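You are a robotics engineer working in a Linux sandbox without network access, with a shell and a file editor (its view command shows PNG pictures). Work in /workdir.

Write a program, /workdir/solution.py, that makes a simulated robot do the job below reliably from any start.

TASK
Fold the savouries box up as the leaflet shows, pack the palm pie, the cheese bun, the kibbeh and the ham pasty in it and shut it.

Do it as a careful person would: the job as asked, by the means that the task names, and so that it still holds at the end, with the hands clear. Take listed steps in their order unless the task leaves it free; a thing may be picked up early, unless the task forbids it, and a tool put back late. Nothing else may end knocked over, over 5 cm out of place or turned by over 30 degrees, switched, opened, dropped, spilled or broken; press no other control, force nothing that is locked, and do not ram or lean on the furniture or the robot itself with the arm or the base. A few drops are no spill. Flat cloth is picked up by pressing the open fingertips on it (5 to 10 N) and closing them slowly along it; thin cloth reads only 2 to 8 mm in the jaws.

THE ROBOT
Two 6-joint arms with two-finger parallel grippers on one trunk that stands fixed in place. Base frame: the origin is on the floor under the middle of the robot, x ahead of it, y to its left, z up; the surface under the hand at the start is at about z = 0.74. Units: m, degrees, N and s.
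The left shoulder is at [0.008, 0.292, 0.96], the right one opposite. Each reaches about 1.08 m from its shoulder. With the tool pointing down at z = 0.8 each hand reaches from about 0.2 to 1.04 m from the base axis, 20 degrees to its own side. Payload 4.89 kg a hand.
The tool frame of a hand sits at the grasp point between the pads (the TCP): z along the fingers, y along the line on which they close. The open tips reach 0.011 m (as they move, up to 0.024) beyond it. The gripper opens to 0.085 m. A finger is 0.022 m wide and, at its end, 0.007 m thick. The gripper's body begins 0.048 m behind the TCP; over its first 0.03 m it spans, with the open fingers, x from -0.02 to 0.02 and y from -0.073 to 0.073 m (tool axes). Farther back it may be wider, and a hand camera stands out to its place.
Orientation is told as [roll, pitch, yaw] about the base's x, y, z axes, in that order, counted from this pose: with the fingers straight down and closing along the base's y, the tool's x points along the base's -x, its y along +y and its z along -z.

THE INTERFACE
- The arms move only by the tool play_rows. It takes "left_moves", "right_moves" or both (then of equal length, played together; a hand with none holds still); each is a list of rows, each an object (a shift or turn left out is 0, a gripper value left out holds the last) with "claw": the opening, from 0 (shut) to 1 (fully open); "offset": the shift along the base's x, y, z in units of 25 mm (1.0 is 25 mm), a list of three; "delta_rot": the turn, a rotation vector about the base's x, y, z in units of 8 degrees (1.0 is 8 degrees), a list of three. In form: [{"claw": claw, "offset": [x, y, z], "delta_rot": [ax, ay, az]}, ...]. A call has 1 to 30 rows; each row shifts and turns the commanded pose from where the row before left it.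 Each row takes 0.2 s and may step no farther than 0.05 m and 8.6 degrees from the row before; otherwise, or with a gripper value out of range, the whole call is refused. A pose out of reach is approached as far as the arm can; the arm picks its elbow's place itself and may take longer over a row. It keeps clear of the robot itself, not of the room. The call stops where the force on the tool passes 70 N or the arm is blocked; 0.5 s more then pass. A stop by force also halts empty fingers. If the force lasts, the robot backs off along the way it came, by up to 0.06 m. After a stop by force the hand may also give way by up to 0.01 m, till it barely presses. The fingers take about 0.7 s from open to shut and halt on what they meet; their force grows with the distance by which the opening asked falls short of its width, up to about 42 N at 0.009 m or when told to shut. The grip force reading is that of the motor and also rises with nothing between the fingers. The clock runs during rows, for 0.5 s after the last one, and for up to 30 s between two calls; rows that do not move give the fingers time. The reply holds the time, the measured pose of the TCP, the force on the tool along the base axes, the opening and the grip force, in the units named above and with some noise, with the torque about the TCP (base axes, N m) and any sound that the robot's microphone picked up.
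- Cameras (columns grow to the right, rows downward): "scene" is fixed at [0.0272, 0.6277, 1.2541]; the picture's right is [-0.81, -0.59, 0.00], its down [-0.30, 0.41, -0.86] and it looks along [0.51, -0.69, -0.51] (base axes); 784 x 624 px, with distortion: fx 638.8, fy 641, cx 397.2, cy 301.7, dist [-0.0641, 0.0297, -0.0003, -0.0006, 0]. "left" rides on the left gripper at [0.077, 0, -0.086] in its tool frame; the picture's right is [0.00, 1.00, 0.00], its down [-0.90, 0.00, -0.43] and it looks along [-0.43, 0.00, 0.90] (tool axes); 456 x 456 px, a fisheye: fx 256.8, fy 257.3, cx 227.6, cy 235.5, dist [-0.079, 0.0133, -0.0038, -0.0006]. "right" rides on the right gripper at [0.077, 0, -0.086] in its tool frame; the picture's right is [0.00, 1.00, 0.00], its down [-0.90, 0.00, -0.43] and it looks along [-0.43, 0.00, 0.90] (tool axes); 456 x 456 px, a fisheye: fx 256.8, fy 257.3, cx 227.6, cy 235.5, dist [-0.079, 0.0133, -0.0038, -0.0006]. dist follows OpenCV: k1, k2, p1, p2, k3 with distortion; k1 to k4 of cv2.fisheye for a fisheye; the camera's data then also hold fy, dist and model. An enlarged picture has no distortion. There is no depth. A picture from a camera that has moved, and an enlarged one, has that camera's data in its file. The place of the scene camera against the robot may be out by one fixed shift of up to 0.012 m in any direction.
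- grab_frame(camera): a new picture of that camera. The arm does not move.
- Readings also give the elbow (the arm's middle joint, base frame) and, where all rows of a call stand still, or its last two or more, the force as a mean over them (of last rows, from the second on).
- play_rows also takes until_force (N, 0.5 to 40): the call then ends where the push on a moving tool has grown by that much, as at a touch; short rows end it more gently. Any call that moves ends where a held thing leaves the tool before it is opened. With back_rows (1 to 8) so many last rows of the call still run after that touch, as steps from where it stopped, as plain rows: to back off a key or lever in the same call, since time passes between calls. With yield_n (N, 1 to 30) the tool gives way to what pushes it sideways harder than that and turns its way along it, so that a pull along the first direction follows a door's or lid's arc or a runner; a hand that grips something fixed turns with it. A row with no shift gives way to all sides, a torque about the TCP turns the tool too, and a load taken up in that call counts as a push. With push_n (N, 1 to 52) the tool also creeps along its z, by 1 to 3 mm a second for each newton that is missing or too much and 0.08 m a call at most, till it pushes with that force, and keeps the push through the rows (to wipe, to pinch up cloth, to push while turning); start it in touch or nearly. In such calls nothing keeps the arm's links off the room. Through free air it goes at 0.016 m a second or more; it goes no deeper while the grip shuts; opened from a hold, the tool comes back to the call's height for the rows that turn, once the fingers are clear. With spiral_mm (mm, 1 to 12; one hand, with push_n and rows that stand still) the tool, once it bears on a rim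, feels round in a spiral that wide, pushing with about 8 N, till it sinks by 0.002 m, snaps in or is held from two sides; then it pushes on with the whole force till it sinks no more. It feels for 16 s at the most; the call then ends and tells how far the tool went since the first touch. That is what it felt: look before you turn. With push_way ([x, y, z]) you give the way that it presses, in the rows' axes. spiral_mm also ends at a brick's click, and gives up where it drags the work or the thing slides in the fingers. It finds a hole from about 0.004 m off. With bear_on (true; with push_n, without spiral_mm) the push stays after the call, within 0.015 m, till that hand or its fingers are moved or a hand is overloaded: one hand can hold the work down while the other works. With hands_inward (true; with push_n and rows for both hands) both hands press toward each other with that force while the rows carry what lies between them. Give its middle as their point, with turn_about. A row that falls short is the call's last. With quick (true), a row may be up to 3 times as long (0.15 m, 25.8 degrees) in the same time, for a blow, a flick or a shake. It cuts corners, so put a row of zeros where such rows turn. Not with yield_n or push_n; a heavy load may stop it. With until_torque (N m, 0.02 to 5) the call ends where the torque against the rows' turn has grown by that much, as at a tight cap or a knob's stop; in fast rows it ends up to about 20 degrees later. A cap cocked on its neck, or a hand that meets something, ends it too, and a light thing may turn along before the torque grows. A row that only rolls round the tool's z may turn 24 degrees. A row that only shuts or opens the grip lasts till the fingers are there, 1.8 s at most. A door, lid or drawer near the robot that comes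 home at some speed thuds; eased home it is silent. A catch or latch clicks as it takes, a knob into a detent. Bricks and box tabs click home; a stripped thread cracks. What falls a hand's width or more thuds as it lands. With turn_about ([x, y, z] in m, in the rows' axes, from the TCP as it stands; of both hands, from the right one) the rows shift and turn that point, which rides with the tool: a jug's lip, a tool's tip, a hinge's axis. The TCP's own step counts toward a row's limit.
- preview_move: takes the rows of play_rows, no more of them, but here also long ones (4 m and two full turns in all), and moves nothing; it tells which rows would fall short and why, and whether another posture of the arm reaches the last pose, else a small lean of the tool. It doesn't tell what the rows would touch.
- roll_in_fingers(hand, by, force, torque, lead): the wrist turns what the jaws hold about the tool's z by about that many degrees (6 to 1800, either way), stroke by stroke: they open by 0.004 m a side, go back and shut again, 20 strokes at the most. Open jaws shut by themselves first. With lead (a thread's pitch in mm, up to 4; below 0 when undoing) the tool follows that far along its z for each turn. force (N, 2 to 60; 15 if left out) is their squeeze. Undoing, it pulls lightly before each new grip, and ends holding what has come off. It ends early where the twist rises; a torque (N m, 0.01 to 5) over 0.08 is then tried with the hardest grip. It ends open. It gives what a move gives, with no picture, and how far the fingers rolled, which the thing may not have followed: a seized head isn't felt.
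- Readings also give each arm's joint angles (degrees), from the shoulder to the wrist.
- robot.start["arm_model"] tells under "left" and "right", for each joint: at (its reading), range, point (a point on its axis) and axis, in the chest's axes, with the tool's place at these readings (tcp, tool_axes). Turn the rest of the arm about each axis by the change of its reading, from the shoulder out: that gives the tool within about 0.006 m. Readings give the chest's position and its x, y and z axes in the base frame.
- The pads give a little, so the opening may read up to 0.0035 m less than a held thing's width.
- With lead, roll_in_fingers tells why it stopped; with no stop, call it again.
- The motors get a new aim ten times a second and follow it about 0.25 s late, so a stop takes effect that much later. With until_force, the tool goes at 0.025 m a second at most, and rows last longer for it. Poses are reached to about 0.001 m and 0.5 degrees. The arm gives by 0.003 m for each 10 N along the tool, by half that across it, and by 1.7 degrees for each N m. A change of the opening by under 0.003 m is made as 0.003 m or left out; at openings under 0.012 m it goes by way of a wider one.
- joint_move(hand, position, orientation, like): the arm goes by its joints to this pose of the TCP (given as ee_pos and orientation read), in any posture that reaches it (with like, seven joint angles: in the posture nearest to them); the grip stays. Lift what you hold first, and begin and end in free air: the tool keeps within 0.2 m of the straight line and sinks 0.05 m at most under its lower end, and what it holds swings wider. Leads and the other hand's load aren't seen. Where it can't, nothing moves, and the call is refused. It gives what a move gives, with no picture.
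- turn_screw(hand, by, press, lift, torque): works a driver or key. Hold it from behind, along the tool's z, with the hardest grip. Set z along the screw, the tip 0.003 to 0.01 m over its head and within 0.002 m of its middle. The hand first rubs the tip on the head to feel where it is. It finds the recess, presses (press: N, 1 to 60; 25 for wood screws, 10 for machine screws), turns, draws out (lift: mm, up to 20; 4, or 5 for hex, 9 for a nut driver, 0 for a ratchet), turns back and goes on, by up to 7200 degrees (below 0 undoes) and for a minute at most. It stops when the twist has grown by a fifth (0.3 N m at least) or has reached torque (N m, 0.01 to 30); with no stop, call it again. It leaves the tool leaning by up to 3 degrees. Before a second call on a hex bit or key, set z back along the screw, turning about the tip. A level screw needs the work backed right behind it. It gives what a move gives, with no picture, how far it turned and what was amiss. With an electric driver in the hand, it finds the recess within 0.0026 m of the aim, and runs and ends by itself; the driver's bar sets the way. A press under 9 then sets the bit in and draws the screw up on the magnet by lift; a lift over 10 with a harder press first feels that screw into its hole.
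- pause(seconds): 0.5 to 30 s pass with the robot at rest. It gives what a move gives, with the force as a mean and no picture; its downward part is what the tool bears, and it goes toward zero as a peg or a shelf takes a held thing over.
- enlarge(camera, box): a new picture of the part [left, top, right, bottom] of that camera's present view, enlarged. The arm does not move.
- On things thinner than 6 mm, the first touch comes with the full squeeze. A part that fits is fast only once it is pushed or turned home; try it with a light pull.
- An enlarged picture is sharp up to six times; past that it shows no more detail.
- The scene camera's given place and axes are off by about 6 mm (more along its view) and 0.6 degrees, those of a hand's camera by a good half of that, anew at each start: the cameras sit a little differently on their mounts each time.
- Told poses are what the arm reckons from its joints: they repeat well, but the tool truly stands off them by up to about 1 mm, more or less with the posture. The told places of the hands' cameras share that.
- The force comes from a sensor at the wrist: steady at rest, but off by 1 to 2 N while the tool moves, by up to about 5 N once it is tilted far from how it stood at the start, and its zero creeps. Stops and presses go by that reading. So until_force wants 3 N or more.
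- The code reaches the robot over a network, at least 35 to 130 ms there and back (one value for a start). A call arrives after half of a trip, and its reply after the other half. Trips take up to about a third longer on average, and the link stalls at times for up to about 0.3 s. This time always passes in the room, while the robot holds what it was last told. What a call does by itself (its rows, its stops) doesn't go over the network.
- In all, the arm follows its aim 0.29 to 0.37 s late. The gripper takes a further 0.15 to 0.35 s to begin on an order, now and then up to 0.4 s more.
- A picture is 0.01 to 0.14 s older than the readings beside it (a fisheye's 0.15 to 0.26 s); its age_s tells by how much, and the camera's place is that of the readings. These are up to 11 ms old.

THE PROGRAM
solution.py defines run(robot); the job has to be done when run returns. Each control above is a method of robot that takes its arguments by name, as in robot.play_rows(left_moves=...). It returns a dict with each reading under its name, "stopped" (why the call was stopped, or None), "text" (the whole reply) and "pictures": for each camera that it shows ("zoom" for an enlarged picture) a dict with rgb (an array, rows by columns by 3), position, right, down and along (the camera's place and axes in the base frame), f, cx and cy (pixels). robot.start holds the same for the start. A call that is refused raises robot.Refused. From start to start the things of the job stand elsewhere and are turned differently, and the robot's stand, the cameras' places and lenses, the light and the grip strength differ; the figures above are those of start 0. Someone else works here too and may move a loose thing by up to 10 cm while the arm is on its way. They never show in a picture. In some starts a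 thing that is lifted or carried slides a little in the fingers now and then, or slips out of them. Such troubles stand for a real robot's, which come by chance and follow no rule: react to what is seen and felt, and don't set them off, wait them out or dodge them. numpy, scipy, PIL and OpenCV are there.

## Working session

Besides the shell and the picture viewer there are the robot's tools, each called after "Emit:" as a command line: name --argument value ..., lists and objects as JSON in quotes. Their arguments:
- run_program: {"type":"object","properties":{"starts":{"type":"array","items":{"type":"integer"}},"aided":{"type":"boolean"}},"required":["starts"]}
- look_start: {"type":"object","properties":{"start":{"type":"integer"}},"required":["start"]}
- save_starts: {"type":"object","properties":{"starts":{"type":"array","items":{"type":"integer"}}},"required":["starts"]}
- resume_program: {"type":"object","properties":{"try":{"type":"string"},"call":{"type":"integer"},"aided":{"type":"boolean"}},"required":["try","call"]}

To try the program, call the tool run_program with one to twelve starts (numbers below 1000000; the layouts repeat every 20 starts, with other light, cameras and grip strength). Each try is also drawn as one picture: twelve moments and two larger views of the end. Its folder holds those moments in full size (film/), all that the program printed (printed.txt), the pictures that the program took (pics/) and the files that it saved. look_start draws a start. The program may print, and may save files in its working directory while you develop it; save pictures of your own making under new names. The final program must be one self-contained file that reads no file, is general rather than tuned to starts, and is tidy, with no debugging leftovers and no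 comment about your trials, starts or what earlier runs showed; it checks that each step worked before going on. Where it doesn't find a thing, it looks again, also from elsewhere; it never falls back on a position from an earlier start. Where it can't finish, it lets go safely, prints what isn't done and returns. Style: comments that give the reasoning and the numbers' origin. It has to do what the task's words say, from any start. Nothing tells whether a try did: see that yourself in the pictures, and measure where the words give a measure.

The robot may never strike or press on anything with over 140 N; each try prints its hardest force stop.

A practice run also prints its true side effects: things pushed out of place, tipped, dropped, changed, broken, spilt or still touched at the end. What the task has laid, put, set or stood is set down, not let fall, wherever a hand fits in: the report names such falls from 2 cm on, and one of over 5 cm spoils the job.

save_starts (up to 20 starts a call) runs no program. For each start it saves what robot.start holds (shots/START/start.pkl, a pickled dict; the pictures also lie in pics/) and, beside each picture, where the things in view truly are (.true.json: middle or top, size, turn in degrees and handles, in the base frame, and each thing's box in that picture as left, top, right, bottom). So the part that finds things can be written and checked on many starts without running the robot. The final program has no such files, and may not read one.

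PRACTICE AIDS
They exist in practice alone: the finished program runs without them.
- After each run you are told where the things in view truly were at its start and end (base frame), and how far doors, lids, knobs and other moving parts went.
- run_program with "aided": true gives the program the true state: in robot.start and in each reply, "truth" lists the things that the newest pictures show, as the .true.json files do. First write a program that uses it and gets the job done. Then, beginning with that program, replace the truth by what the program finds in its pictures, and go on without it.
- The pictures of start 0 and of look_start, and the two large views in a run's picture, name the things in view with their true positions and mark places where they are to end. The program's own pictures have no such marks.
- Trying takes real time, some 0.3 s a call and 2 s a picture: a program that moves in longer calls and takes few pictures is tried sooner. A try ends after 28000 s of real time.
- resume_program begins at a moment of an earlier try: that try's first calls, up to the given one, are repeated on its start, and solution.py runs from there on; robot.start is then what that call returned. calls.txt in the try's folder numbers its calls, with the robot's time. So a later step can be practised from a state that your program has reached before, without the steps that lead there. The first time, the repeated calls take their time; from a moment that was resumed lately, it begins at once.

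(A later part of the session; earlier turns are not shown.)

```bash
cd /workdir && cat src/e_paths* src/f_plan*
```

```text
# ----------------------------------------------------------------------------------------------
# The fingers' paths for each fold, in the box frame.
#
# The card is light, so one hand presses it to the table while the other folds. A crease gives at
# about 0.18 N m and springs back to about 0.62 * (the angle it was bent to - 15), so each is bent
# well past where it has to stay. The front hand works from the -y end, the back hand from +y.
# ----------------------------------------------------------------------------------------------

FRONT, BACK = -1, 1
RISE = Way(above=125)  # with the TCP this high the fingertips pass over the walls


def park(end, away=0, height=190):
    """Above its own end of the box, where a hand's camera sees all of it."""
    y = -140 - away if end == FRONT else 260
    return [Way(above=height - 20), Way(vec(0, y, height), tool(Y * end), OPEN)]


@dataclass(eq=False)
class Hold:
    """Shut fingers pressed on the card at x = 0, with the wrist leaning out of the other's way."""
    y: float
    end: int
    lean: float
    camera: np.ndarray
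    press: float = 42

    def at(self, z, **pace):
        return tip_at((0, self.y, CARD + z), tool(self.camera, Y * self.end, self.lean), 0, **pace)

    def path(self):
        return [self.at(125), self.at(15), self.at(5), self.at(-5, step=7)]


SIDE_HOLDS = {end: Hold(45 * end, end, 22, Y * end) for end in (FRONT, BACK)}
BACK_HOLD = Hold(45, BACK, 30, -X)  # edgewise, to pass between the two back ears
LID_HOLD, BASE_HOLD = Hold(165, FRONT, 22, -Y), Hold(0, FRONT, 15, -Y, 35)


@dataclass
class Lever:
    """A panel that lies flat, to be raised by the pad of the outer finger.

    No finger gets under card on a table. The pad is pressed against the panel's edge instead, hard
    enough for friction to carry the edge up. The crease then stays bent a little, and there is
    room to push from beneath.
    """
    name: object
    crease: np.ndarray
    out: np.ndarray
    length: float
    camera: np.ndarray
    width: float = 47  # keeps the other finger, which the lean lifts, off the card

    def pad(self, r, z, lean=6, **pace):
        """The pad's tip `r` outside the crease and `z` above the table."""
        return tip_at(self.crease + self.out * r + Z * z, tool(self.camera, self.out, lean), self.width,
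                      self.out, **pace)

    def hover(self):
        return self.pad(self.length + 8, 130)

    def press_edge(self, depth):
        edge = self.length
        return [RISE, self.hover(), self.pad(edge + 8, 12), self.pad(edge + 8, 4),
                self.pad(edge + 7, -0.7, rows=2), self.pad(edge - depth, -0.7, step=5)]

    def lift(self, top, squeeze, z):
        """Carry the edge round the crease, aiming `squeeze` inside its circle and a little ahead."""
        return [self.pad((self.length - squeeze - min(1.5, a / 6)) * cs(a)[0],
                         z + (self.length - squeeze * 0.8) * cs(a)[1] + min(1.5, a * 0.35))
                for a in np.arange(0, top + 0.1, 2.5)]

    def get_under(self, top):
        edge = self.length
        return [self.pad(edge * cs(top)[0] + 8, edge * cs(top)[1] + 1, rows=2),
                self.pad(edge + 5, edge * cs(top)[1] * 0.6), self.pad(edge + 5, 2.5, rows=2), self.pad(edge, 2.5)]

    def bend(self, angle, raised=0, **pace):
        """Where the pad holds the panel at an angle: first under its edge, then tip on its back."""
        c, s = cs(angle)
        if angle < 84:
            below, lead = np.interp(angle, (10, 84), (7, 10)), np.interp(angle, (10, 45, 75), (4, 3, 0))
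            r, z = self.length * c + 1.5 * s - lead - 0.1 * below, 1.5 + self.length * s - below
        else:
            r, z = (self.length - 9) * c + 1.5 * s, 1.5 + (self.length - 9) * s - 1.5 * c
        return self.pad(r, z + raised, **pace)

    def push_over(self, peak):
        return [self.bend(a) for a in (*range(10, 45, 5), *range(45, peak - 3, 9), peak)]

    def push_again(self, rest, peak, dwell):
        """Bend a panel that stands at `rest` once more, and hold it there: the crease creeps."""
        first = int(np.clip(rest - 25, 10, 70))
        return [RISE, self.bend(first, 100), self.bend(first, 20), self.bend(first, step=10),
                *[self.bend(a) for a in range(first + 8, peak - 6, 9)], self.bend(peak, rows=3), Way(rows=dwell)]

    def let_back(self, peak):
        return [*[self.bend(a) for a in np.arange(peak - 15, 0.62 * peak - 35, -15)], Way(by=Z * 30), RISE]

    def outline(self, peak):
        return self.press_edge(8) + self.push_over(peak)


def side_lever(sx, end):
    return Lever(('side', sx), vec(HALF * sx, 35 * end, 0), X * sx, WALL, Y * end)


def wing_lever(sx):
    return Lever(('wing', sx), vec(LID_HALF * sx, 240, 0), X * sx, 46, Y)


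def inner_lever(camera):
    return Lever('inner wall', vec(0, -138, 0), -Y, 56, camera)


def front_lever(camera):
    return Lever('front wall', vec(0, -HALF, 0), -Y, 112.4, camera)


FLAP_LEVER = Lever('flap', vec(0, LID_END, 0), Y, 45.4, -X)


def ear_path(sx, sy, side=62):
    """Sweep an ear in with the back of the inner finger, then pinch it flat against its side.

    The push is low down and far out on the ear. Else the side, whose crease is already broken,
    would give way instead.
    """
    def at(inward, along, width, z=20, lean=8, **pace):
        leaning = turn(np.cross(Z, X * sx), lean) @ vec(-inward * sx, along * sy, z)
        return tip_at(vec(HALF * sx, EAR * sy, 1.5) + leaning, tool(Y * sy, X * sx, lean), width, -X * sx, **pace)

    # It starts upright and nearly shut, which keeps the wrist close to the box. The fingers lag
    # behind the arm, so they get time wherever the opening changes.
    clear = -WALL * cs(side)[0] - 21
    return [RISE, at(clear, 52, 14, 110, 0), Way(rows=2), at(clear, 52, 14, 25, 0), at(clear, 52, 14, 12, 0),
            at(-14, 52, 14, 9, step=10), at(2, 51, 14, 8, step=8), at(15, 43, 14, 10, step=8),
            at(22, 32, 14, 16, step=8), at(22, 28, 50, rows=4), Way(rows=4), at(24, -24, 50, step=10),
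            Way(rows=2), at(10.5, -26, 12, rows=4), Way(rows=4),
            at(24, -24, 50, rows=4), at(24, -24, 50, 70, step=20), RISE]


def front_chain(wall, top, inner, r=52.5):
    """(Outward, up) from the front crease to a point `r` along the inner wall, at these bends."""
    return vec(0, 1.5) + 53 * vec(*cs(wall)) + 6.9 * vec(*cs(wall + top)) + r * vec(*cs(wall + top + inner))


def raise_front_path(camera):
    """Push the lifted inner wall round till the front wall, which follows it, stands up."""
    def at(wall, rest, below, push):
        c, s = cs(wall + rest)
        if wall + rest < 90:
            r, z = front_chain(wall, 0.4 * rest, 0.6 * rest) - vec(0.1, 1) * below
        else:
            r, z = front_chain(wall, 0.4 * rest, 0.6 * rest, 52.5 - below)
        return pad(r + 1.5 * s - 0.4 * push + 1, z - 1.5 * c)

    pad, edge = front_lever(camera).pad, front_lever(camera).length + 1
    return [pad(106, 40, rows=2), pad(edge + 3, 24), pad(edge + 5, 2.5, rows=2), pad(edge, 2.5),
            *[at(0, a, np.interp(a, (10, 50), (7, 13)), np.interp(a, (10, 50), (10, 4))) for a in range(10, 56, 5)],
            Way(rows=2), *[at(a, 55 - 0.1 * a, 13, 3) for a in range(4, 21, 4)],
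            *[at(a, 55 - 0.2 * a, 13, 3) for a in range(25, 46, 5)],
            *[at(a, 55 - 0.25 * a, 13 + 0.2 * (a - 45), 2) for a in range(52, 95, 7)]]


def crease_top_path(camera):
    """Lean the front wall in on the ears and push just above its top, to break the upper crease."""
    def at(wall, top, inner, r, push=0, **pace):
        behind = vec(*cs(wall + top + inner + 90)) * (1.5 - 0.4 * push)
        return front_lever(camera).pad(*(front_chain(wall, top, inner, r) - behind), 16, **pace)

    return [at(75, 3, 25, 30, step=10), at(75, 3, 25, 10, step=10), at(85, 5, 25, 9), at(95, 6, 28, 9),
            at(103, 8, 30, 9, 3), at(109, 12, 34, 9, 8), Way(rows=3),
            at(109, 22, 36, 10, 10), at(109, 32, 36, 12, 10), at(109, 42, 36, 14, 9), Way(rows=3),
            at(109, 52, 34, 16, 8), at(109, 62, 32, 18, 7), at(109, 70, 30, 20, 6), Way(rows=6),
            at(100, 55, 25, 20), at(85, 45, 20, 20), at(70, 35, 18, 20), at(55, 25, 15, 20), at(40, 25, 15, 20),
            Way(by=Z * 70), Way(above=150)]


def nudge_path(sx):
    """Push a side nearly upright. Its crease rubs, so it stays at 70 from there, not at 54."""
    def at(x, z, **pace):
        return tip_at((x * sx, -30, z), tool(-Y), 0, **pace)

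    # The arm lags, so it waits till it is down: else the fingertips would land on the top edge.
    return [RISE, at(135, 115), Way(), at(135, 32), Way(rows=3), at(99, 32, step=12), Way(rows=2),
            at(125, 32, step=12), at(125, 115), Way()]


def brace_path():
    """Stand both sides upright by pressing down on the bevels of the two back ears at once."""
    def at(angle, dz, **pace):
        c, s = cs(angle)
        x, z = HALF + 47.2 * c - 48 * s, 1.5 + 47.2 * s + 48 * c
        return tip_at((0, EAR, z + dz), tool(Y), min(OPEN, 2 * (x - 7)), **pace)

    return [RISE, at(73, 50), at(73, 8), at(73, 0, step=4), *[at(a, -2) for a in range(75, 88, 3)],
            at(90, -3), at(92, -10, rows=3), Way(rows=2)]


def roll_path(camera):
    """Take the front wall between the fingers and close them, rolling the inner wall down inside."""
    def at(r, z, lean, width, finger=-Y, **pace):
        return tip_at((0, -HALF - r, z), tool(camera, -Y, lean), width, finger, **pace)

    def span(wall, top, inner, down, r, **pace):
        # The outer tip on the front wall, `down` from its top; the inner tip on the inner wall.
        outer = vec(0, 1.5) + (53 - down) * vec(*cs(wall)) + 1.5 * vec(*cs(wall - 90))
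        gap = front_chain(wall, top, inner, r) + 1.5 * vec(*cs(wall + top + inner - 90)) - outer
        return at(*outer, np.degrees(np.arctan2(gap[1], -gap[0])), np.hypot(*gap), **pace)

    def pinch(y, z, lean):
        # The inner tip at (y, z) from the front crease, the outer pad on the wall's top edge.
        return at(-y, z, -lean, (y + 1.5) * cs(lean)[0] + (54.5 - z) * cs(lean)[1], Y, rows=2)

    return [Way(above=150), at(85, 120, 35, 38), at(75, 40, 35, 38), at(50, 43, 35, 38, step=8),
            span(70, 45, 25, 2, 30, step=6), span(80, 58, 25, 6, 30, rows=2), span(87, 75, 25, 10, 30, rows=2),
            Way(rows=3), span(90, 90, 20, 14, 31, rows=2), span(90, 90, 32, 19, 32, rows=2),
            pinch(31.3, 32.2, 2), pinch(26.7, 28, 7), pinch(22.2, 25.2, 10), Way(rows=3),
            pinch(19.5, 25.3, 8.5), pinch(16.8, 25.5, 7), pinch(14.7, 26, 5), pinch(12.7, 26.3, 3.5), Way(rows=4),
            pinch(10, 26.8, 1.5), pinch(8, 27, 0), Way(rows=5), at(-3.3, 27, 0, 5, None, rows=4), Way(rows=2)]


def seat_way(camera, z, out=55, y=-77, lean=30, **pace):
    """Shut fingers on the top of the front wall, beside the pinching hand and off its camera."""
    return tip_at(vec(0, y, z) - camera * out, tool(-camera, -camera, lean), 0, **pace)


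def seat_approach(camera):
    return [seat_way(camera, 105, 50, 70, 0), seat_way(camera, 78, 58, -10), seat_way(camera, 72)]


def seat_path(camera):
    return [Way(by=Z * 20, step=8), RISE, *seat_approach(camera),
            seat_way(camera, 56, step=4), seat_way(camera, 50, step=3), Way()]


def flap_way(wall, lid, flap, width=0, raised=0, **pace):
    """Fingers round the flap, 18 mm from its crease, when the three creases have these bends."""
    y, z = (vec(HALF, 1.5) + (LID_START - HALF) * vec(*cs(wall))
            + (LID_END - LID_START) * vec(*cs(wall + lid)) + (18 + raised) * vec(*cs(wall + lid + flap)))
    return tip_at((0, y, z), tool(-X, Y, 90 - wall - lid - flap), width, **pace)


def lid_path():
    """Lead the pinched flap so that the back crease and the lid's crease break in turn.

    Pushed from behind, the weaker one would take all the bend. The lid's crease is kept a little
    bent, so that the card never pulls taut, and the flap is never straightened.
    """
    bends = [(0, 0, 75), (2, 8, 68), (7, 16, 60), (14, 22, 52), (32, 22, 44), (50, 22, 40),
             (36, 38, 40), (20, 55, 40), (20, 42, 44), (22, 28, 46)]
    return [flap_way(*(vec(*a) + (vec(*b) - a) * share), step=12)
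            for a, b in zip(bends, bends[1:]) for share in (1 / 3, 2 / 3, 1)]


def back_wall_path():
    """Get behind the half-raised lid, run down its back and push the back wall itself upright."""
    def at(y, z, lean=0, **pace):
        return tip_at((0, y + 11, z), tool(Y, Y, lean), 40, **pace)

    return [Way(above=170), at(310, 170), at(325, 40), at(275, 45, step=10),
            *[at(HALF + 203 * cs(a)[0], 203 * cs(a)[1] - 25) for a in range(30, 79, 6)],
            at(122, 140, 15, step=10), at(124, 90, 22, step=10), at(128, 25, 22, step=10),
            at(100, 25, 22, step=6), at(88, 32, 18, step=4), at(81, 38, 15, step=3), Way(rows=12),
            at(95, 35, 18, step=5), at(170, 50, 18, step=12), at(240, 70, 10, step=15), at(260, 170)]


def front_way(y, z, lean, **pace):
    """The front hand, wide open, with the sides of its fingertips toward the box."""
    c, s = cs(lean)
    return tip_at((0, y - 11 * c, z - 11 * s), tool(-Y, -Y, lean), 70, **pace)


def straddle_way(lid, back=1, z=40, **pace):
    """The back hand astride the rear corner: one tip on the back wall, the other on the lid."""
    c, s = cs(lid)
    lean = 90 - lid + np.degrees(np.arcsin((1.5 * (1 - c) + (54.7 - z) * s) / OPEN))
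    return tip_at((0, HALF + 1.5 + back, z), tool(-X, Y, lean), OPEN, Y, **pace)


def straddle_path():
    return [straddle_way(48, 195, 130), straddle_way(48, 190, 80), straddle_way(48, 150), straddle_way(48, 100, step=12),
            straddle_way(48, 30, step=8), straddle_way(48, step=6)]


def side_grip_way(sx, end, z=22, width=2, **pace):
    """Fingers round the middle of a raised side: the one handle that the flat card offers."""
    return tip_at((HALF * sx, -10, z), tool(Y * end), width, **pace)


# ----------------------------------------------------------------------------------------------
# Planning: where the box has to stand for the hands to reach round it and touch nothing else.
# ----------------------------------------------------------------------------------------------

def hands_for(yaw):
    """Which hand works from which end of the box: each from the end nearer to it."""
    return {FRONT: 'right', BACK: 'left'} if cs(yaw)[0] > 0 else {FRONT: 'left', BACK: 'right'}


def skew(yaw):
    """How far the box is from lying square before the robot, where the arms cross least."""
    return abs(wrap(2 * yaw)) / 2


def hand_corners(way):
    """The outermost points of a hand: fingers, knuckles, their flare, the body and the camera."""
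    half, tip = way.width / 2, tip_depth(way.width)
    corners = [(x, y * side, z) for side in (-1, 1) for x, y, z in (
        (11, half + 14, tip - 3), (-11, half + 14, tip - 3), (0, half + 32, tip - 44),
        (14, 63 + 0.3 * half, -72), (-14, 63 + 0.3 * half, -72),
        (100, 15, -86), (-55, 15, -85), (40, 40, -200), (-40, 40, -200))]
    return way.place + np.array(corners) @ way.axes.T


def hand_gap(points, way):
    """How far the nearest of these points is from a hand's fingers, knuckles, body and camera."""
    half, tip = way.width / 2, tip_depth(way.width)
    local = (points - way.place) @ way.axes
    local[:, 1] = abs(local[:, 1])
    blocks = (((-11, half, tip - 42), (11, half + 14, tip)),
              ((-14, half, tip - 60), (14, half + 32, tip - 42)),
              ((-20, 0, -100), (20, 76, -48)), ((-55, 0, -400), (100, 40, -85)))
    return min(np.maximum(low - local, local - high).max(1).min() for low, high in blocks)


def thinned(rows, cell):
    return rows[np.unique(np.round(rows / cell), axis=0, return_index=True)[1]]


def card_points(box):
    """Points round all the panels as they are bent now, in the box frame."""
    return thinned(box.to_box(np.vstack(box.faces()[::2])), 14)


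def upright_points(box):
    """Points all over the card that stands up from the table, in the world."""
    points = np.vstack([ring.mean(0) + (ring - ring.mean(0)) * share
                        for ring in box.faces()[1::2] for share in (1, 0.7, 0.4, 0.1)])
    return thinned(points[points[:, 2] > TABLE + 10], 5)


def placed(points, poses):
    """Points of the box frame in the world, for each of many poses (x, y, yaw)."""
    c, s = (v[:, None] for v in cs(poses[:, 2]))
    x, y, z = points.T
    return np.stack([poses[:, :1] + c * x - s * y, poses[:, 1:2] + s * x + c * y, TABLE + z + 0 * c], -1)


@dataclass
class Needs:
    """What a step needs: the waypoints of the hand at each end, and table under part of the card."""
    ways: dict
    borne_to: float = HALF  # the card has to lie on the table from the front crease to this y

    def margin(self, room, box, poses):
        """For poses (x, y, yaw) of the box, the mm to spare at the tightest spot."""
        borne = np.array([(x, y, 0) for x in (-60, 60) for y in (-HALF, self.borne_to)])
        margin = room.on_table(placed(borne, poses)).min(1)
        turns, corners = Rotation.from_euler('z', poses[:, 2:], degrees=True).as_matrix(), []
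        for end, ways in self.ways.items():
            ways = [way for way in ways if way.place is not None]
            ways = list({tuple(np.round(way.place / 12)): way for way in ways}.values())
            near = np.flatnonzero(margin > -30)
            tcp = placed(np.array([way.place for way in ways]), poses[near])
            stretch, twist, _ = arm_posture(hands_for(box.yaw)[end], tcp, turns[near, None] @ [way.axes for way in ways])
            # The wrist meets the shoulder under 160, the arm is straight at 817, the last joint
            # stops at 175, and the arms' shelf ends about 200 ahead of the base.
            spare = [stretch - 160, (805 - stretch) / 2, (173 - abs(twist)) * 3, tcp[..., 0] - 230]
            margin[near] = np.minimum(margin[near], np.min(spare, (0, 2)))
            corners += [corner for way in ways for corner in hand_corners(way)]
        # The card may lie closer to other things than a hand may pass them.
        for points, bonus in ((thinned(np.array(corners), 14), 0), (card_points(box), 10)):
            near = np.flatnonzero(margin > -10)
            margin[near] = np.minimum(margin[near], room.clearance(placed(points, poses[near])).min(1) + bonus)
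        return margin


@dataclass
class Either:
    """What a step needs that can be done in more than one way."""
    choices: list

    def margin(self, room, box, poses):
        return np.max([needs.margin(room, box, poses) for needs in self.choices], 0)


def front_needs(camera):
    """Locking the front wall, with the front hand's camera to this side."""
    return Needs({BACK: BACK_HOLD.path() + brace_path() + seat_path(camera),
                  FRONT: [*inner_lever(camera).press_edge(8), *raise_front_path(camera),
                          *nudge_path(-1), *nudge_path(1), *roll_path(camera)]})


def best_place(room, box, needs):
    """A pose that serves as many of the coming steps as any and can be slid to."""
    here = vec(box.x, box.y, box.yaw)
    square = 180 * round(box.yaw / 180)
    poses = np.array([(x, y, square + yaw) for x in range(330, 720, 10) for y in range(-150, 500, 15)
                      for yaw in range(-35, 36, 5)], float)
    margin = needs[0].margin(room, box, poses)
    for later in needs[1:]:
        keep = margin > 18
        both = np.minimum(margin[keep], later.margin(room, box, poses[keep]))
        if both.max(initial=0) <= 18:
            break
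        poses, margin = poses[keep], both
    worth = (np.minimum(margin, 32) - 0.15 * skew(poses[:, 2])
             - 0.02 * np.linalg.norm((poses - here) * (1, 1, 2), axis=1))
    points = card_points(box)
    for index in np.argsort(-worth)[:400]:
        gaps = room.clearance(placed(points, np.linspace(here, poses[index], 12))).min(1)
        if gaps.min() > min(gaps[0] - 1, 5):
            return Box(*poses[index], box.bend)
    return box
```

```bash
cd /workdir && sed -n 1,330p src/g_job*
```

```text
# ----------------------------------------------------------------------------------------------
# The job. Each step looks at what is still to do, does it and checks it, so it can be repeated.
# ----------------------------------------------------------------------------------------------

SIDES = (('side', -1), ('side', 1))
LOCKED = dict.fromkeys(['front wall', 'wall top', *SIDES], 90)
RAISED = {'back wall': 41, 'lid': 26}
SHUT = {'back wall': 89, 'lid': 92, 'flap': 88}
OVER_LID = 265  # with the TCP this high the fingertips pass over the raised lid
LOWEST_IN_BOX = 7  # with the fingertips this high the knuckles still clear the walls
OVER_WALL, OVER_TRAY = 75, 48  # fingertip heights at which a held savoury passes these


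@dataclass
class Step:
    name: str
    do: object
    needs: Needs
    bends: dict = field(default_factory=dict)  # how it leaves the creases that it works on


class Job:
    def __init__(self, robot):
        self.robot, self.arms, self.room = robot, Arms(robot), Room()
        self.mounts = {camera: np.zeros(6) for camera in MOUNT_ERROR}
        self.box = None
        self.hands = {}  # the hand at each end of the box
        self.firm = set()  # creases that are locked at a right angle
        self.holding = None  # the Hold that is in force
        self.picked = None  # the savoury that was last taken up, and from where
        self.attempt = 0  # how often the present step has failed

    # ---- moving and looking

    def move(self, ways):
        self.arms.move({self.hands[end]: path for end, path in ways.items()}, self.box)

    def rows(self, end, ways):
        return len(self.arms.path(self.hands[end], ways, self.box))

    def force(self, end):
        return self.arms.force(self.hands[end], self.box)

    def bend(self, *names):
        return sum(self.box.bend.get(name, 0) for name in names)

    def look(self, *cameras):
        self.arms.settle()  # a picture is up to 0.26 s old and the arm 0.37 s late
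        return [View(c, self.robot.grab_frame(camera=c)['pictures'][c], self.mounts[c]) for c in cameras]

    def survey(self):
        """Find the blank, correct the three cameras on it, and map what stands round it."""
        views = [View(c, picture, self.mounts[c]) for c, picture in self.robot.start['pictures'].items()]
        for middle in (vec(480, 150), vec(520, 300), vec(520, 0)):
            bare, card = table_map(views)
            score, *pose = match_shape((card - bare) / np.maximum(card + bare, 1), WORLD.faces(), range(-180, 180, 4))
            found, wide, views = Box(*pose), views, []
            if score > 0.4:
                middle = found.to_world(70 * Y)[:2]
            for swing, ahead, apart, height in ((0, 0, 130, 250), (80, -20, 110, 210), (150, -40, 150, 230)):
                with suppress(Trouble):  # a view from short of the aim is as good
                    self.arms.move({hand: [Way(above=height),
                                           Way(vec(max(middle[0], 440) + ahead, middle[1] - 40 + side * apart, height),
                                               tool(turn(Z, -side * swing) @ -X), OPEN)]
                                    for hand, side in SIDE.items()}, WORLD)
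                views += self.look(*HANDS)
            views += self.look('scene')
            fit = fit_box(found, views, calibrate=True, reaches=(12, 8, 4, 2, 2))
            # Every view has to agree: the blank may have been moved between two of them.
            if fit.edges > 900 and max(share_on_bare(fit.box, [view]) for view in views[:-1]) < 0.02:
                self.box, self.hands = fit.box, hands_for(fit.box.yaw)
                self.room.update(views + wide, self.box)
                if self.room.tray and self.room.leaflet:
                    return
            for mount in self.mounts.values():
                mount[:] = 0
        raise Trouble('the blank, the tray and the leaflet were not all found')

    def see(self, aims=None, likely=True):
        """Bring the model up to date, after trying to leave some creases bent as in `aims`."""
        aims = aims or {}
        for search in (False, True, True):
            if search:
                self.park()
            views = self.look('scene', *HANDS)
            box = self.box.bent(aims) if likely else self.box
            starts = [search_box(box, view) for view in views[1:]] if search else [box]
            for box in starts:
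                loose = [name for name, angle in box.bend.items() if angle and name not in self.firm]
                rough = replace(fit_box(box, views, loose, slack=10).box, bend=box.bend)
                fit = fit_box(sweep_creases(rough, aims, views), views, loose)
                if (fit.edges > 100 and max(fit.doubt['x'], fit.doubt['y']) < 1.5
                        and share_on_bare(fit.box, views[1:]) < 0.02):
                    self.box = fit.box
                    return views
        raise Trouble('the box is not to be made out')

    def hold(self, hold, other):
        """Press the card to the table, while the other hand goes along the waypoints `other`."""
        if self.holding is hold:
            return
        self.let_go()
        self.move({hold.end: [RISE, hold.at(125)], -hold.end: other})
        self.see()
        self.move({hold.end: hold.path()})
        self.holding = hold
        # The arm's give differs with its posture and the way it is pushed, so the press is trimmed.
        for _ in range(2):
            self.move({hold.end: [Way(by=(self.force(hold.end) - Z * hold.press) * (0.3, 0.3, GIVE))]})
        if abs(self.force(hold.end)[2] - hold.press) > 12:
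            raise Trouble('the holding hand does not press as it should')
        before = self.box
        self.see()
        if np.linalg.norm(self.box.origin - before.origin) > 8:
            raise Trouble('the box moved under the holding hand')

    def let_go(self):
        if self.holding:
            hand, self.holding = self.hands[self.holding.end], None
            self.arms.move({hand: [Way(WORLD.to_box(self.arms.pose(hand)[0]) + Z * 2, step=8), RISE]}, WORLD)

    def park(self, away=0):
        self.let_go()
        height = OVER_LID if self.bend('flap') > 20 else 190  # the lid is raised after that
        self.move({end: park(end, away, height) for end in self.hands})

    def back_off(self):
        """Let go of the card and lift both hands clear, from wherever they are."""
        self.holding = None
        self.arms.move({hand: [Way(WORLD.to_box(self.arms.pose(hand)[0]) + Z * 3, step=8,
                                   width=min(OPEN, self.arms.opening(hand) + 12)),
                               Way(rows=4), Way(above=190, step=20), Way(rows=2)] for hand in HANDS}, WORLD)
        self.arms.forget_aims()  # at rest in free air, the hands are where they were sent

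    # ---- placing the box

    def margin(self, needs, box=None):
        box = box or self.box
        return needs.margin(self.room, box, vec(box.x, box.y, box.yaw)[None])[0]

    def make_room(self, needs):
        """Slide the box to a better place if the next step would be cramped where it stands."""
        def ease(box):
            return min(self.margin(needs[0], box), 2 * (30 - skew(box.yaw)))

        for _ in range(3):
            if ease(self.box) > 6 or max(map(self.bend, SIDES)) < 45:
                break
            goal = best_place(self.room, self.box, needs)
            if ease(goal) < ease(self.box) + 5:
                break
            self.slide_to(goal)
        if self.margin(needs[0]) < -8:
            raise Trouble('there is no room to work round the box')

    def slide_to(self, goal):
        def worth(choice):
            sx, end = choice
            needs = Needs({end: [side_grip_way(sx, end, width=70)]})
            return min(self.margin(needs), self.margin(needs, goal), 30) - 3 * end

        ends = (FRONT,) if self.bend('back wall') > 10 else (FRONT, BACK)  # a raised lid bars the back
        sx, end = max(((sx, end) for sx in (-1, 1) for end in ends if self.bend(('side', sx)) >= 45), key=worth)
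        self.let_go()
        self.move({-end: park(-end, 60)})
        self.move({end: [RISE, side_grip_way(sx, end, 120, 70)]})
        self.see()
        self.move({end: [side_grip_way(sx, end, 70, 70), side_grip_way(sx, end, width=70, step=15),
                         side_grip_way(sx, end, width=20, rows=3), Way(rows=3), side_grip_way(sx, end), Way(rows=5)]})
        if self.arms.squeeze(self.hands[end]) < 5:
            raise Trouble('the fingers did not get hold of the side')
        rows = int(2 + np.linalg.norm(goal.origin - self.box.origin) / 12 + abs(goal.yaw - self.box.yaw) / 4)
        self.box = replace(goal, bend=self.box.bend)
        self.move({end: [side_grip_way(sx, end, rows=rows), Way(rows=2), Way(width=20), Way(rows=3),
                         Way(width=70), Way(rows=4), Way(above=140, step=20)],
                   -end: [replace(park(-end, 60)[-1], rows=rows)]})
        self.see({('side', sx): self.bend(('side', sx))})

    # ---- folding

    def press_edge(self, end, lever, path, depth):
        """Press the pad on a panel's edge. Gives the lever as felt, mm of squeeze a newton, and z."""
        self.move({end: path, -end: [Way(by=lever.out * 2)]})  # the holder leans against the push
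        tip, push = self.arms.tip(self.hands[end], self.box, lever.out), self.force(end) @ lever.out
        beyond = (tip - lever.crease) @ lever.out - lever.length
        if push < 3 or abs(beyond) > 6:
            raise Trouble(f'the edge of {lever.name} is not where it was seen')
        return replace(lever, crease=lever.crease + lever.out * beyond), (beyond + depth) / max(push, 4), tip[2]

    def lift(self, end, lever, top=30):
        """Raise a flat panel by friction on its edge; 14.5 N is about twice what that takes."""
        lever, give, z = self.press_edge(end, lever, lever.press_edge(8), 8)
        self.move({end: lever.lift(top, give * (14.5 + 3 * self.attempt), z)})
        if self.force(end) @ lever.out < 5:
            raise Trouble(f'{lever.name} slipped off the pad')
        return lever

    def fold(self, hold, lever, peak, least, dwell=0):
        """Bend a panel to `peak` till it stays up by `least` degrees."""
        end = -hold.end
        self.hold(hold, [RISE, lever.hover()])
        for _ in range(4):
            if self.bend(lever.name) >= least:
                return
            if self.bend(lever.name) < 12:
                felt = self.lift(end, lever)
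                self.move({end: felt.get_under(30) + felt.push_over(peak) + [Way(rows=dwell + 1)] + felt.let_back(peak),
                           -end: [Way(rows=8), Way(by=-lever.out * 2, rows=8)]})
            else:
                self.move({end: lever.push_again(self.bend(lever.name), peak, 2 * dwell + 5) + lever.let_back(peak)})
            self.see({lever.name: least + 5})
        if self.bend(lever.name) < least - 6:
            raise Trouble(f'{lever.name} does not stay up')

    def fold_ears(self, hold):
        sy = -hold.end
        self.hold(hold, ear_path(-1, sy)[:2])
        for sx in (-1, 1):
            if self.bend(('ear', sx, sy)) < 65:
                self.move({sy: ear_path(sx, sy, self.bend(('side', sx))) + [tip_at((0, 100 * sy, 130), tool(Y * sy), 50)]})
                self.see({('side', sx): 66, ('ear', sx, sy): 91})
            if self.bend(('ear', sx, sy)) < 65:
                raise Trouble('an ear still stands out')

    def lock_front(self):
        """Raise the front wall, roll the inner wall down over the ears and press its tabs home."""
        if self.bend('front wall') < 82 or self.arms.clicks < 2:
            self.arms.clicks = 0
            camera = max((X, -X), key=lambda camera: self.margin(front_needs(camera)))
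            self.raise_front(camera)
            self.roll_front(camera)
            self.seat_front(camera)
            self.see(LOCKED)
        # Left to itself the wall leans out at 65. Tabs that went home before do not click again.
        if self.bend('front wall') < 82 or self.bend('wall top') < 60 or self.arms.clicks + self.attempt < 2:
            raise Trouble('the tabs of the inner wall did not catch')
        self.firm = {'front wall', 'wall top', *SIDES, ('ear', -1, FRONT), ('ear', 1, FRONT)}
        self.box = self.box.bent(dict.fromkeys(self.firm, 89.5))

    def raise_front(self, camera):
        self.hold(BACK_HOLD, [Way(above=150), inner_lever(camera).hover()])
        if self.bend('front wall') < 25:
            self.lift(FRONT, inner_lever(camera), 45)
            self.move({FRONT: raise_front_path(camera) + crease_top_path(camera),
                       BACK: [Way(rows=8), Way(by=Y * 2, rows=8)]})
            self.see({'front wall': 62, 'wall top': 20, **dict.fromkeys(SIDES, 58)})
        if self.bend('front wall') < 25:
            raise Trouble('the front wall did not come up')
        for _ in range(3):
            low = [side for side in SIDES if self.bend(side) < 66]
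            if low:
                self.move({FRONT: [way for _, sx in low for way in nudge_path(sx)]})
                self.see(dict.fromkeys(low, 70))
        if min(map(self.bend, SIDES)) < 60:
            raise Trouble('a side leans out too far to be braced')

    def roll_front(self, camera):
        """The inner wall only passes between the sides while the other hand holds them upright."""
        self.let_go()
        self.move({BACK: brace_path()[:2], FRONT: roll_path(camera)[:2]})
        self.see()
        self.move({BACK: brace_path()})
        if self.force(BACK)[2] < 4:
            raise Trouble('the fingers missed the back ears')
        self.move({FRONT: roll_path(camera)})
        # Wall, ear and inner wall make 9 mm, and up to 13 while the top is not yet bent square.
        if not 6 < self.arms.opening(self.hands[FRONT]) < 14:
            raise Trouble('the inner wall did not roll down')

    def seat_front(self, camera):
        """Only the pinch keeps the tabs over their slots, so it stays, and pushes down as well."""
        press = seat_path(camera)
        self.move({BACK: press, FRONT: [Way(rows=self.rows(BACK, press) - 9), Way(by=-Z * 6, rows=6)]})
        for z in (45, 41, 38):
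            if self.arms.clicks < 2 and self.force(BACK)[2] < 55:
                self.move({BACK: [seat_way(camera, z, step=3), Way()], FRONT: [Way(by=-Z * 2)]})
        self.move({FRONT: [Way(width=12, by=Z * 6, rows=4), Way(rows=3)], BACK: [seat_way(camera, 45, step=3)]})
        self.move({BACK: [seat_way(camera, 72, step=10), *seat_approach(camera)[::-1]]})
        self.move({FRONT: [Way(width=30, rows=3), Way(width=70, rows=3), Way(by=Z * 90, step=20)] + park(FRONT),
                   BACK: park(BACK)})

    def raise_lid(self):
        """Take the lid by its flap to break both its creases, then stand the back wall up."""
        def round_flap(*more, **pace):
            wall, lid = self.bend('back wall'), self.bend('lid')
            return flap_way(wall, lid, np.clip(75 - wall - lid, 46, 75), *more, **pace)

        self.hold(BASE_HOLD, [Way(above=OVER_LID - 75), round_flap(OPEN, 100)])
        if self.bend('back wall') < 12 or self.bend('back wall', 'lid') < 35:
            self.move({BACK: [round_flap(OPEN, 40), round_flap(OPEN, step=10), Way(rows=2),
                              round_flap(20, rows=4), Way(rows=3), round_flap(), Way(rows=4)]})
            self.move({BACK: lid_path()})
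            self.move({BACK: [Way(width=60), Way(rows=5), flap_way(22, 28, 46, 60, 45, step=12), Way(by=Y * 70)]})
            self.see({'back wall': 22, 'lid': 27})
        if self.bend('back wall') < 8 or self.bend('back wall', 'lid') < 30:
            raise Trouble('the lid did not come up')
        self.move({BACK: back_wall_path()})
        self.park()
        self.see(RAISED)
        if self.bend('back wall', 'lid') < 55:
            raise Trouble('the lid does not stay up')

    def shut(self):
        """Fold the lid down with the wings inside the sides, tucking the flap behind the front."""
        for food in self.missing():
            self.pack(food)
        self.park()
        self.move({FRONT: [front_way(-100, 110, 30)]})
        self.see()
        # The front hand stands as a stop, or the back hand would only push the box away.
        self.move({FRONT: [front_way(-92, 45, 30), front_way(-83.5, 42, 30, step=4)], BACK: straddle_path()})
        for lid in (58, 66):
            self.move({BACK: [straddle_way(lid, rows=4), Way()]})
            if self.force(BACK)[2] > 15:
                raise Trouble('a wing caught on a side')
        self.move({FRONT: [front_way(-110, 45, 30, step=8), front_way(-112, 85, 0), front_way(-104, 85, 0), Way(),
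                           front_way(-85, 68, 0, step=5), front_way(-70, 60, 0, step=4), front_way(-70, 53, 0, step=4)]})
        self.move({BACK: [straddle_way(72, rows=4), straddle_way(77, rows=4), Way(rows=3), straddle_way(77, 5, rows=2)]})
        self.move({FRONT: [front_way(-70, 59, 0, step=4), front_way(-82, 62, 5, step=4), front_way(-90, 110, 10, step=15)]})
        self.move({BACK: [straddle_way(86, 5, rows=4), Way()]})
        self.move({FRONT: [front_way(-45, 90, 10), front_way(-45, 61, 10, step=4), Way()]})
        self.move({BACK: [Way(by=vec(0, 10, 5), step=5), Way(by=vec(0, 60, 90))]})
        self.move({FRONT: [front_way(-45, 58, 10, step=3), Way(rows=4)], BACK: park(BACK)})
        if self.force(FRONT)[2] > 15:
            raise Trouble('something keeps the lid from going down')
        self.move({FRONT: [Way(by=Z * 16, step=4)] + park(FRONT)})
        self.arms.settle(3)  # a lid that is not caught takes a moment to spring up
        self.see(SHUT)
        if self.bend('back wall', 'lid') < 170:
            raise Trouble('the lid does not stay shut')
```

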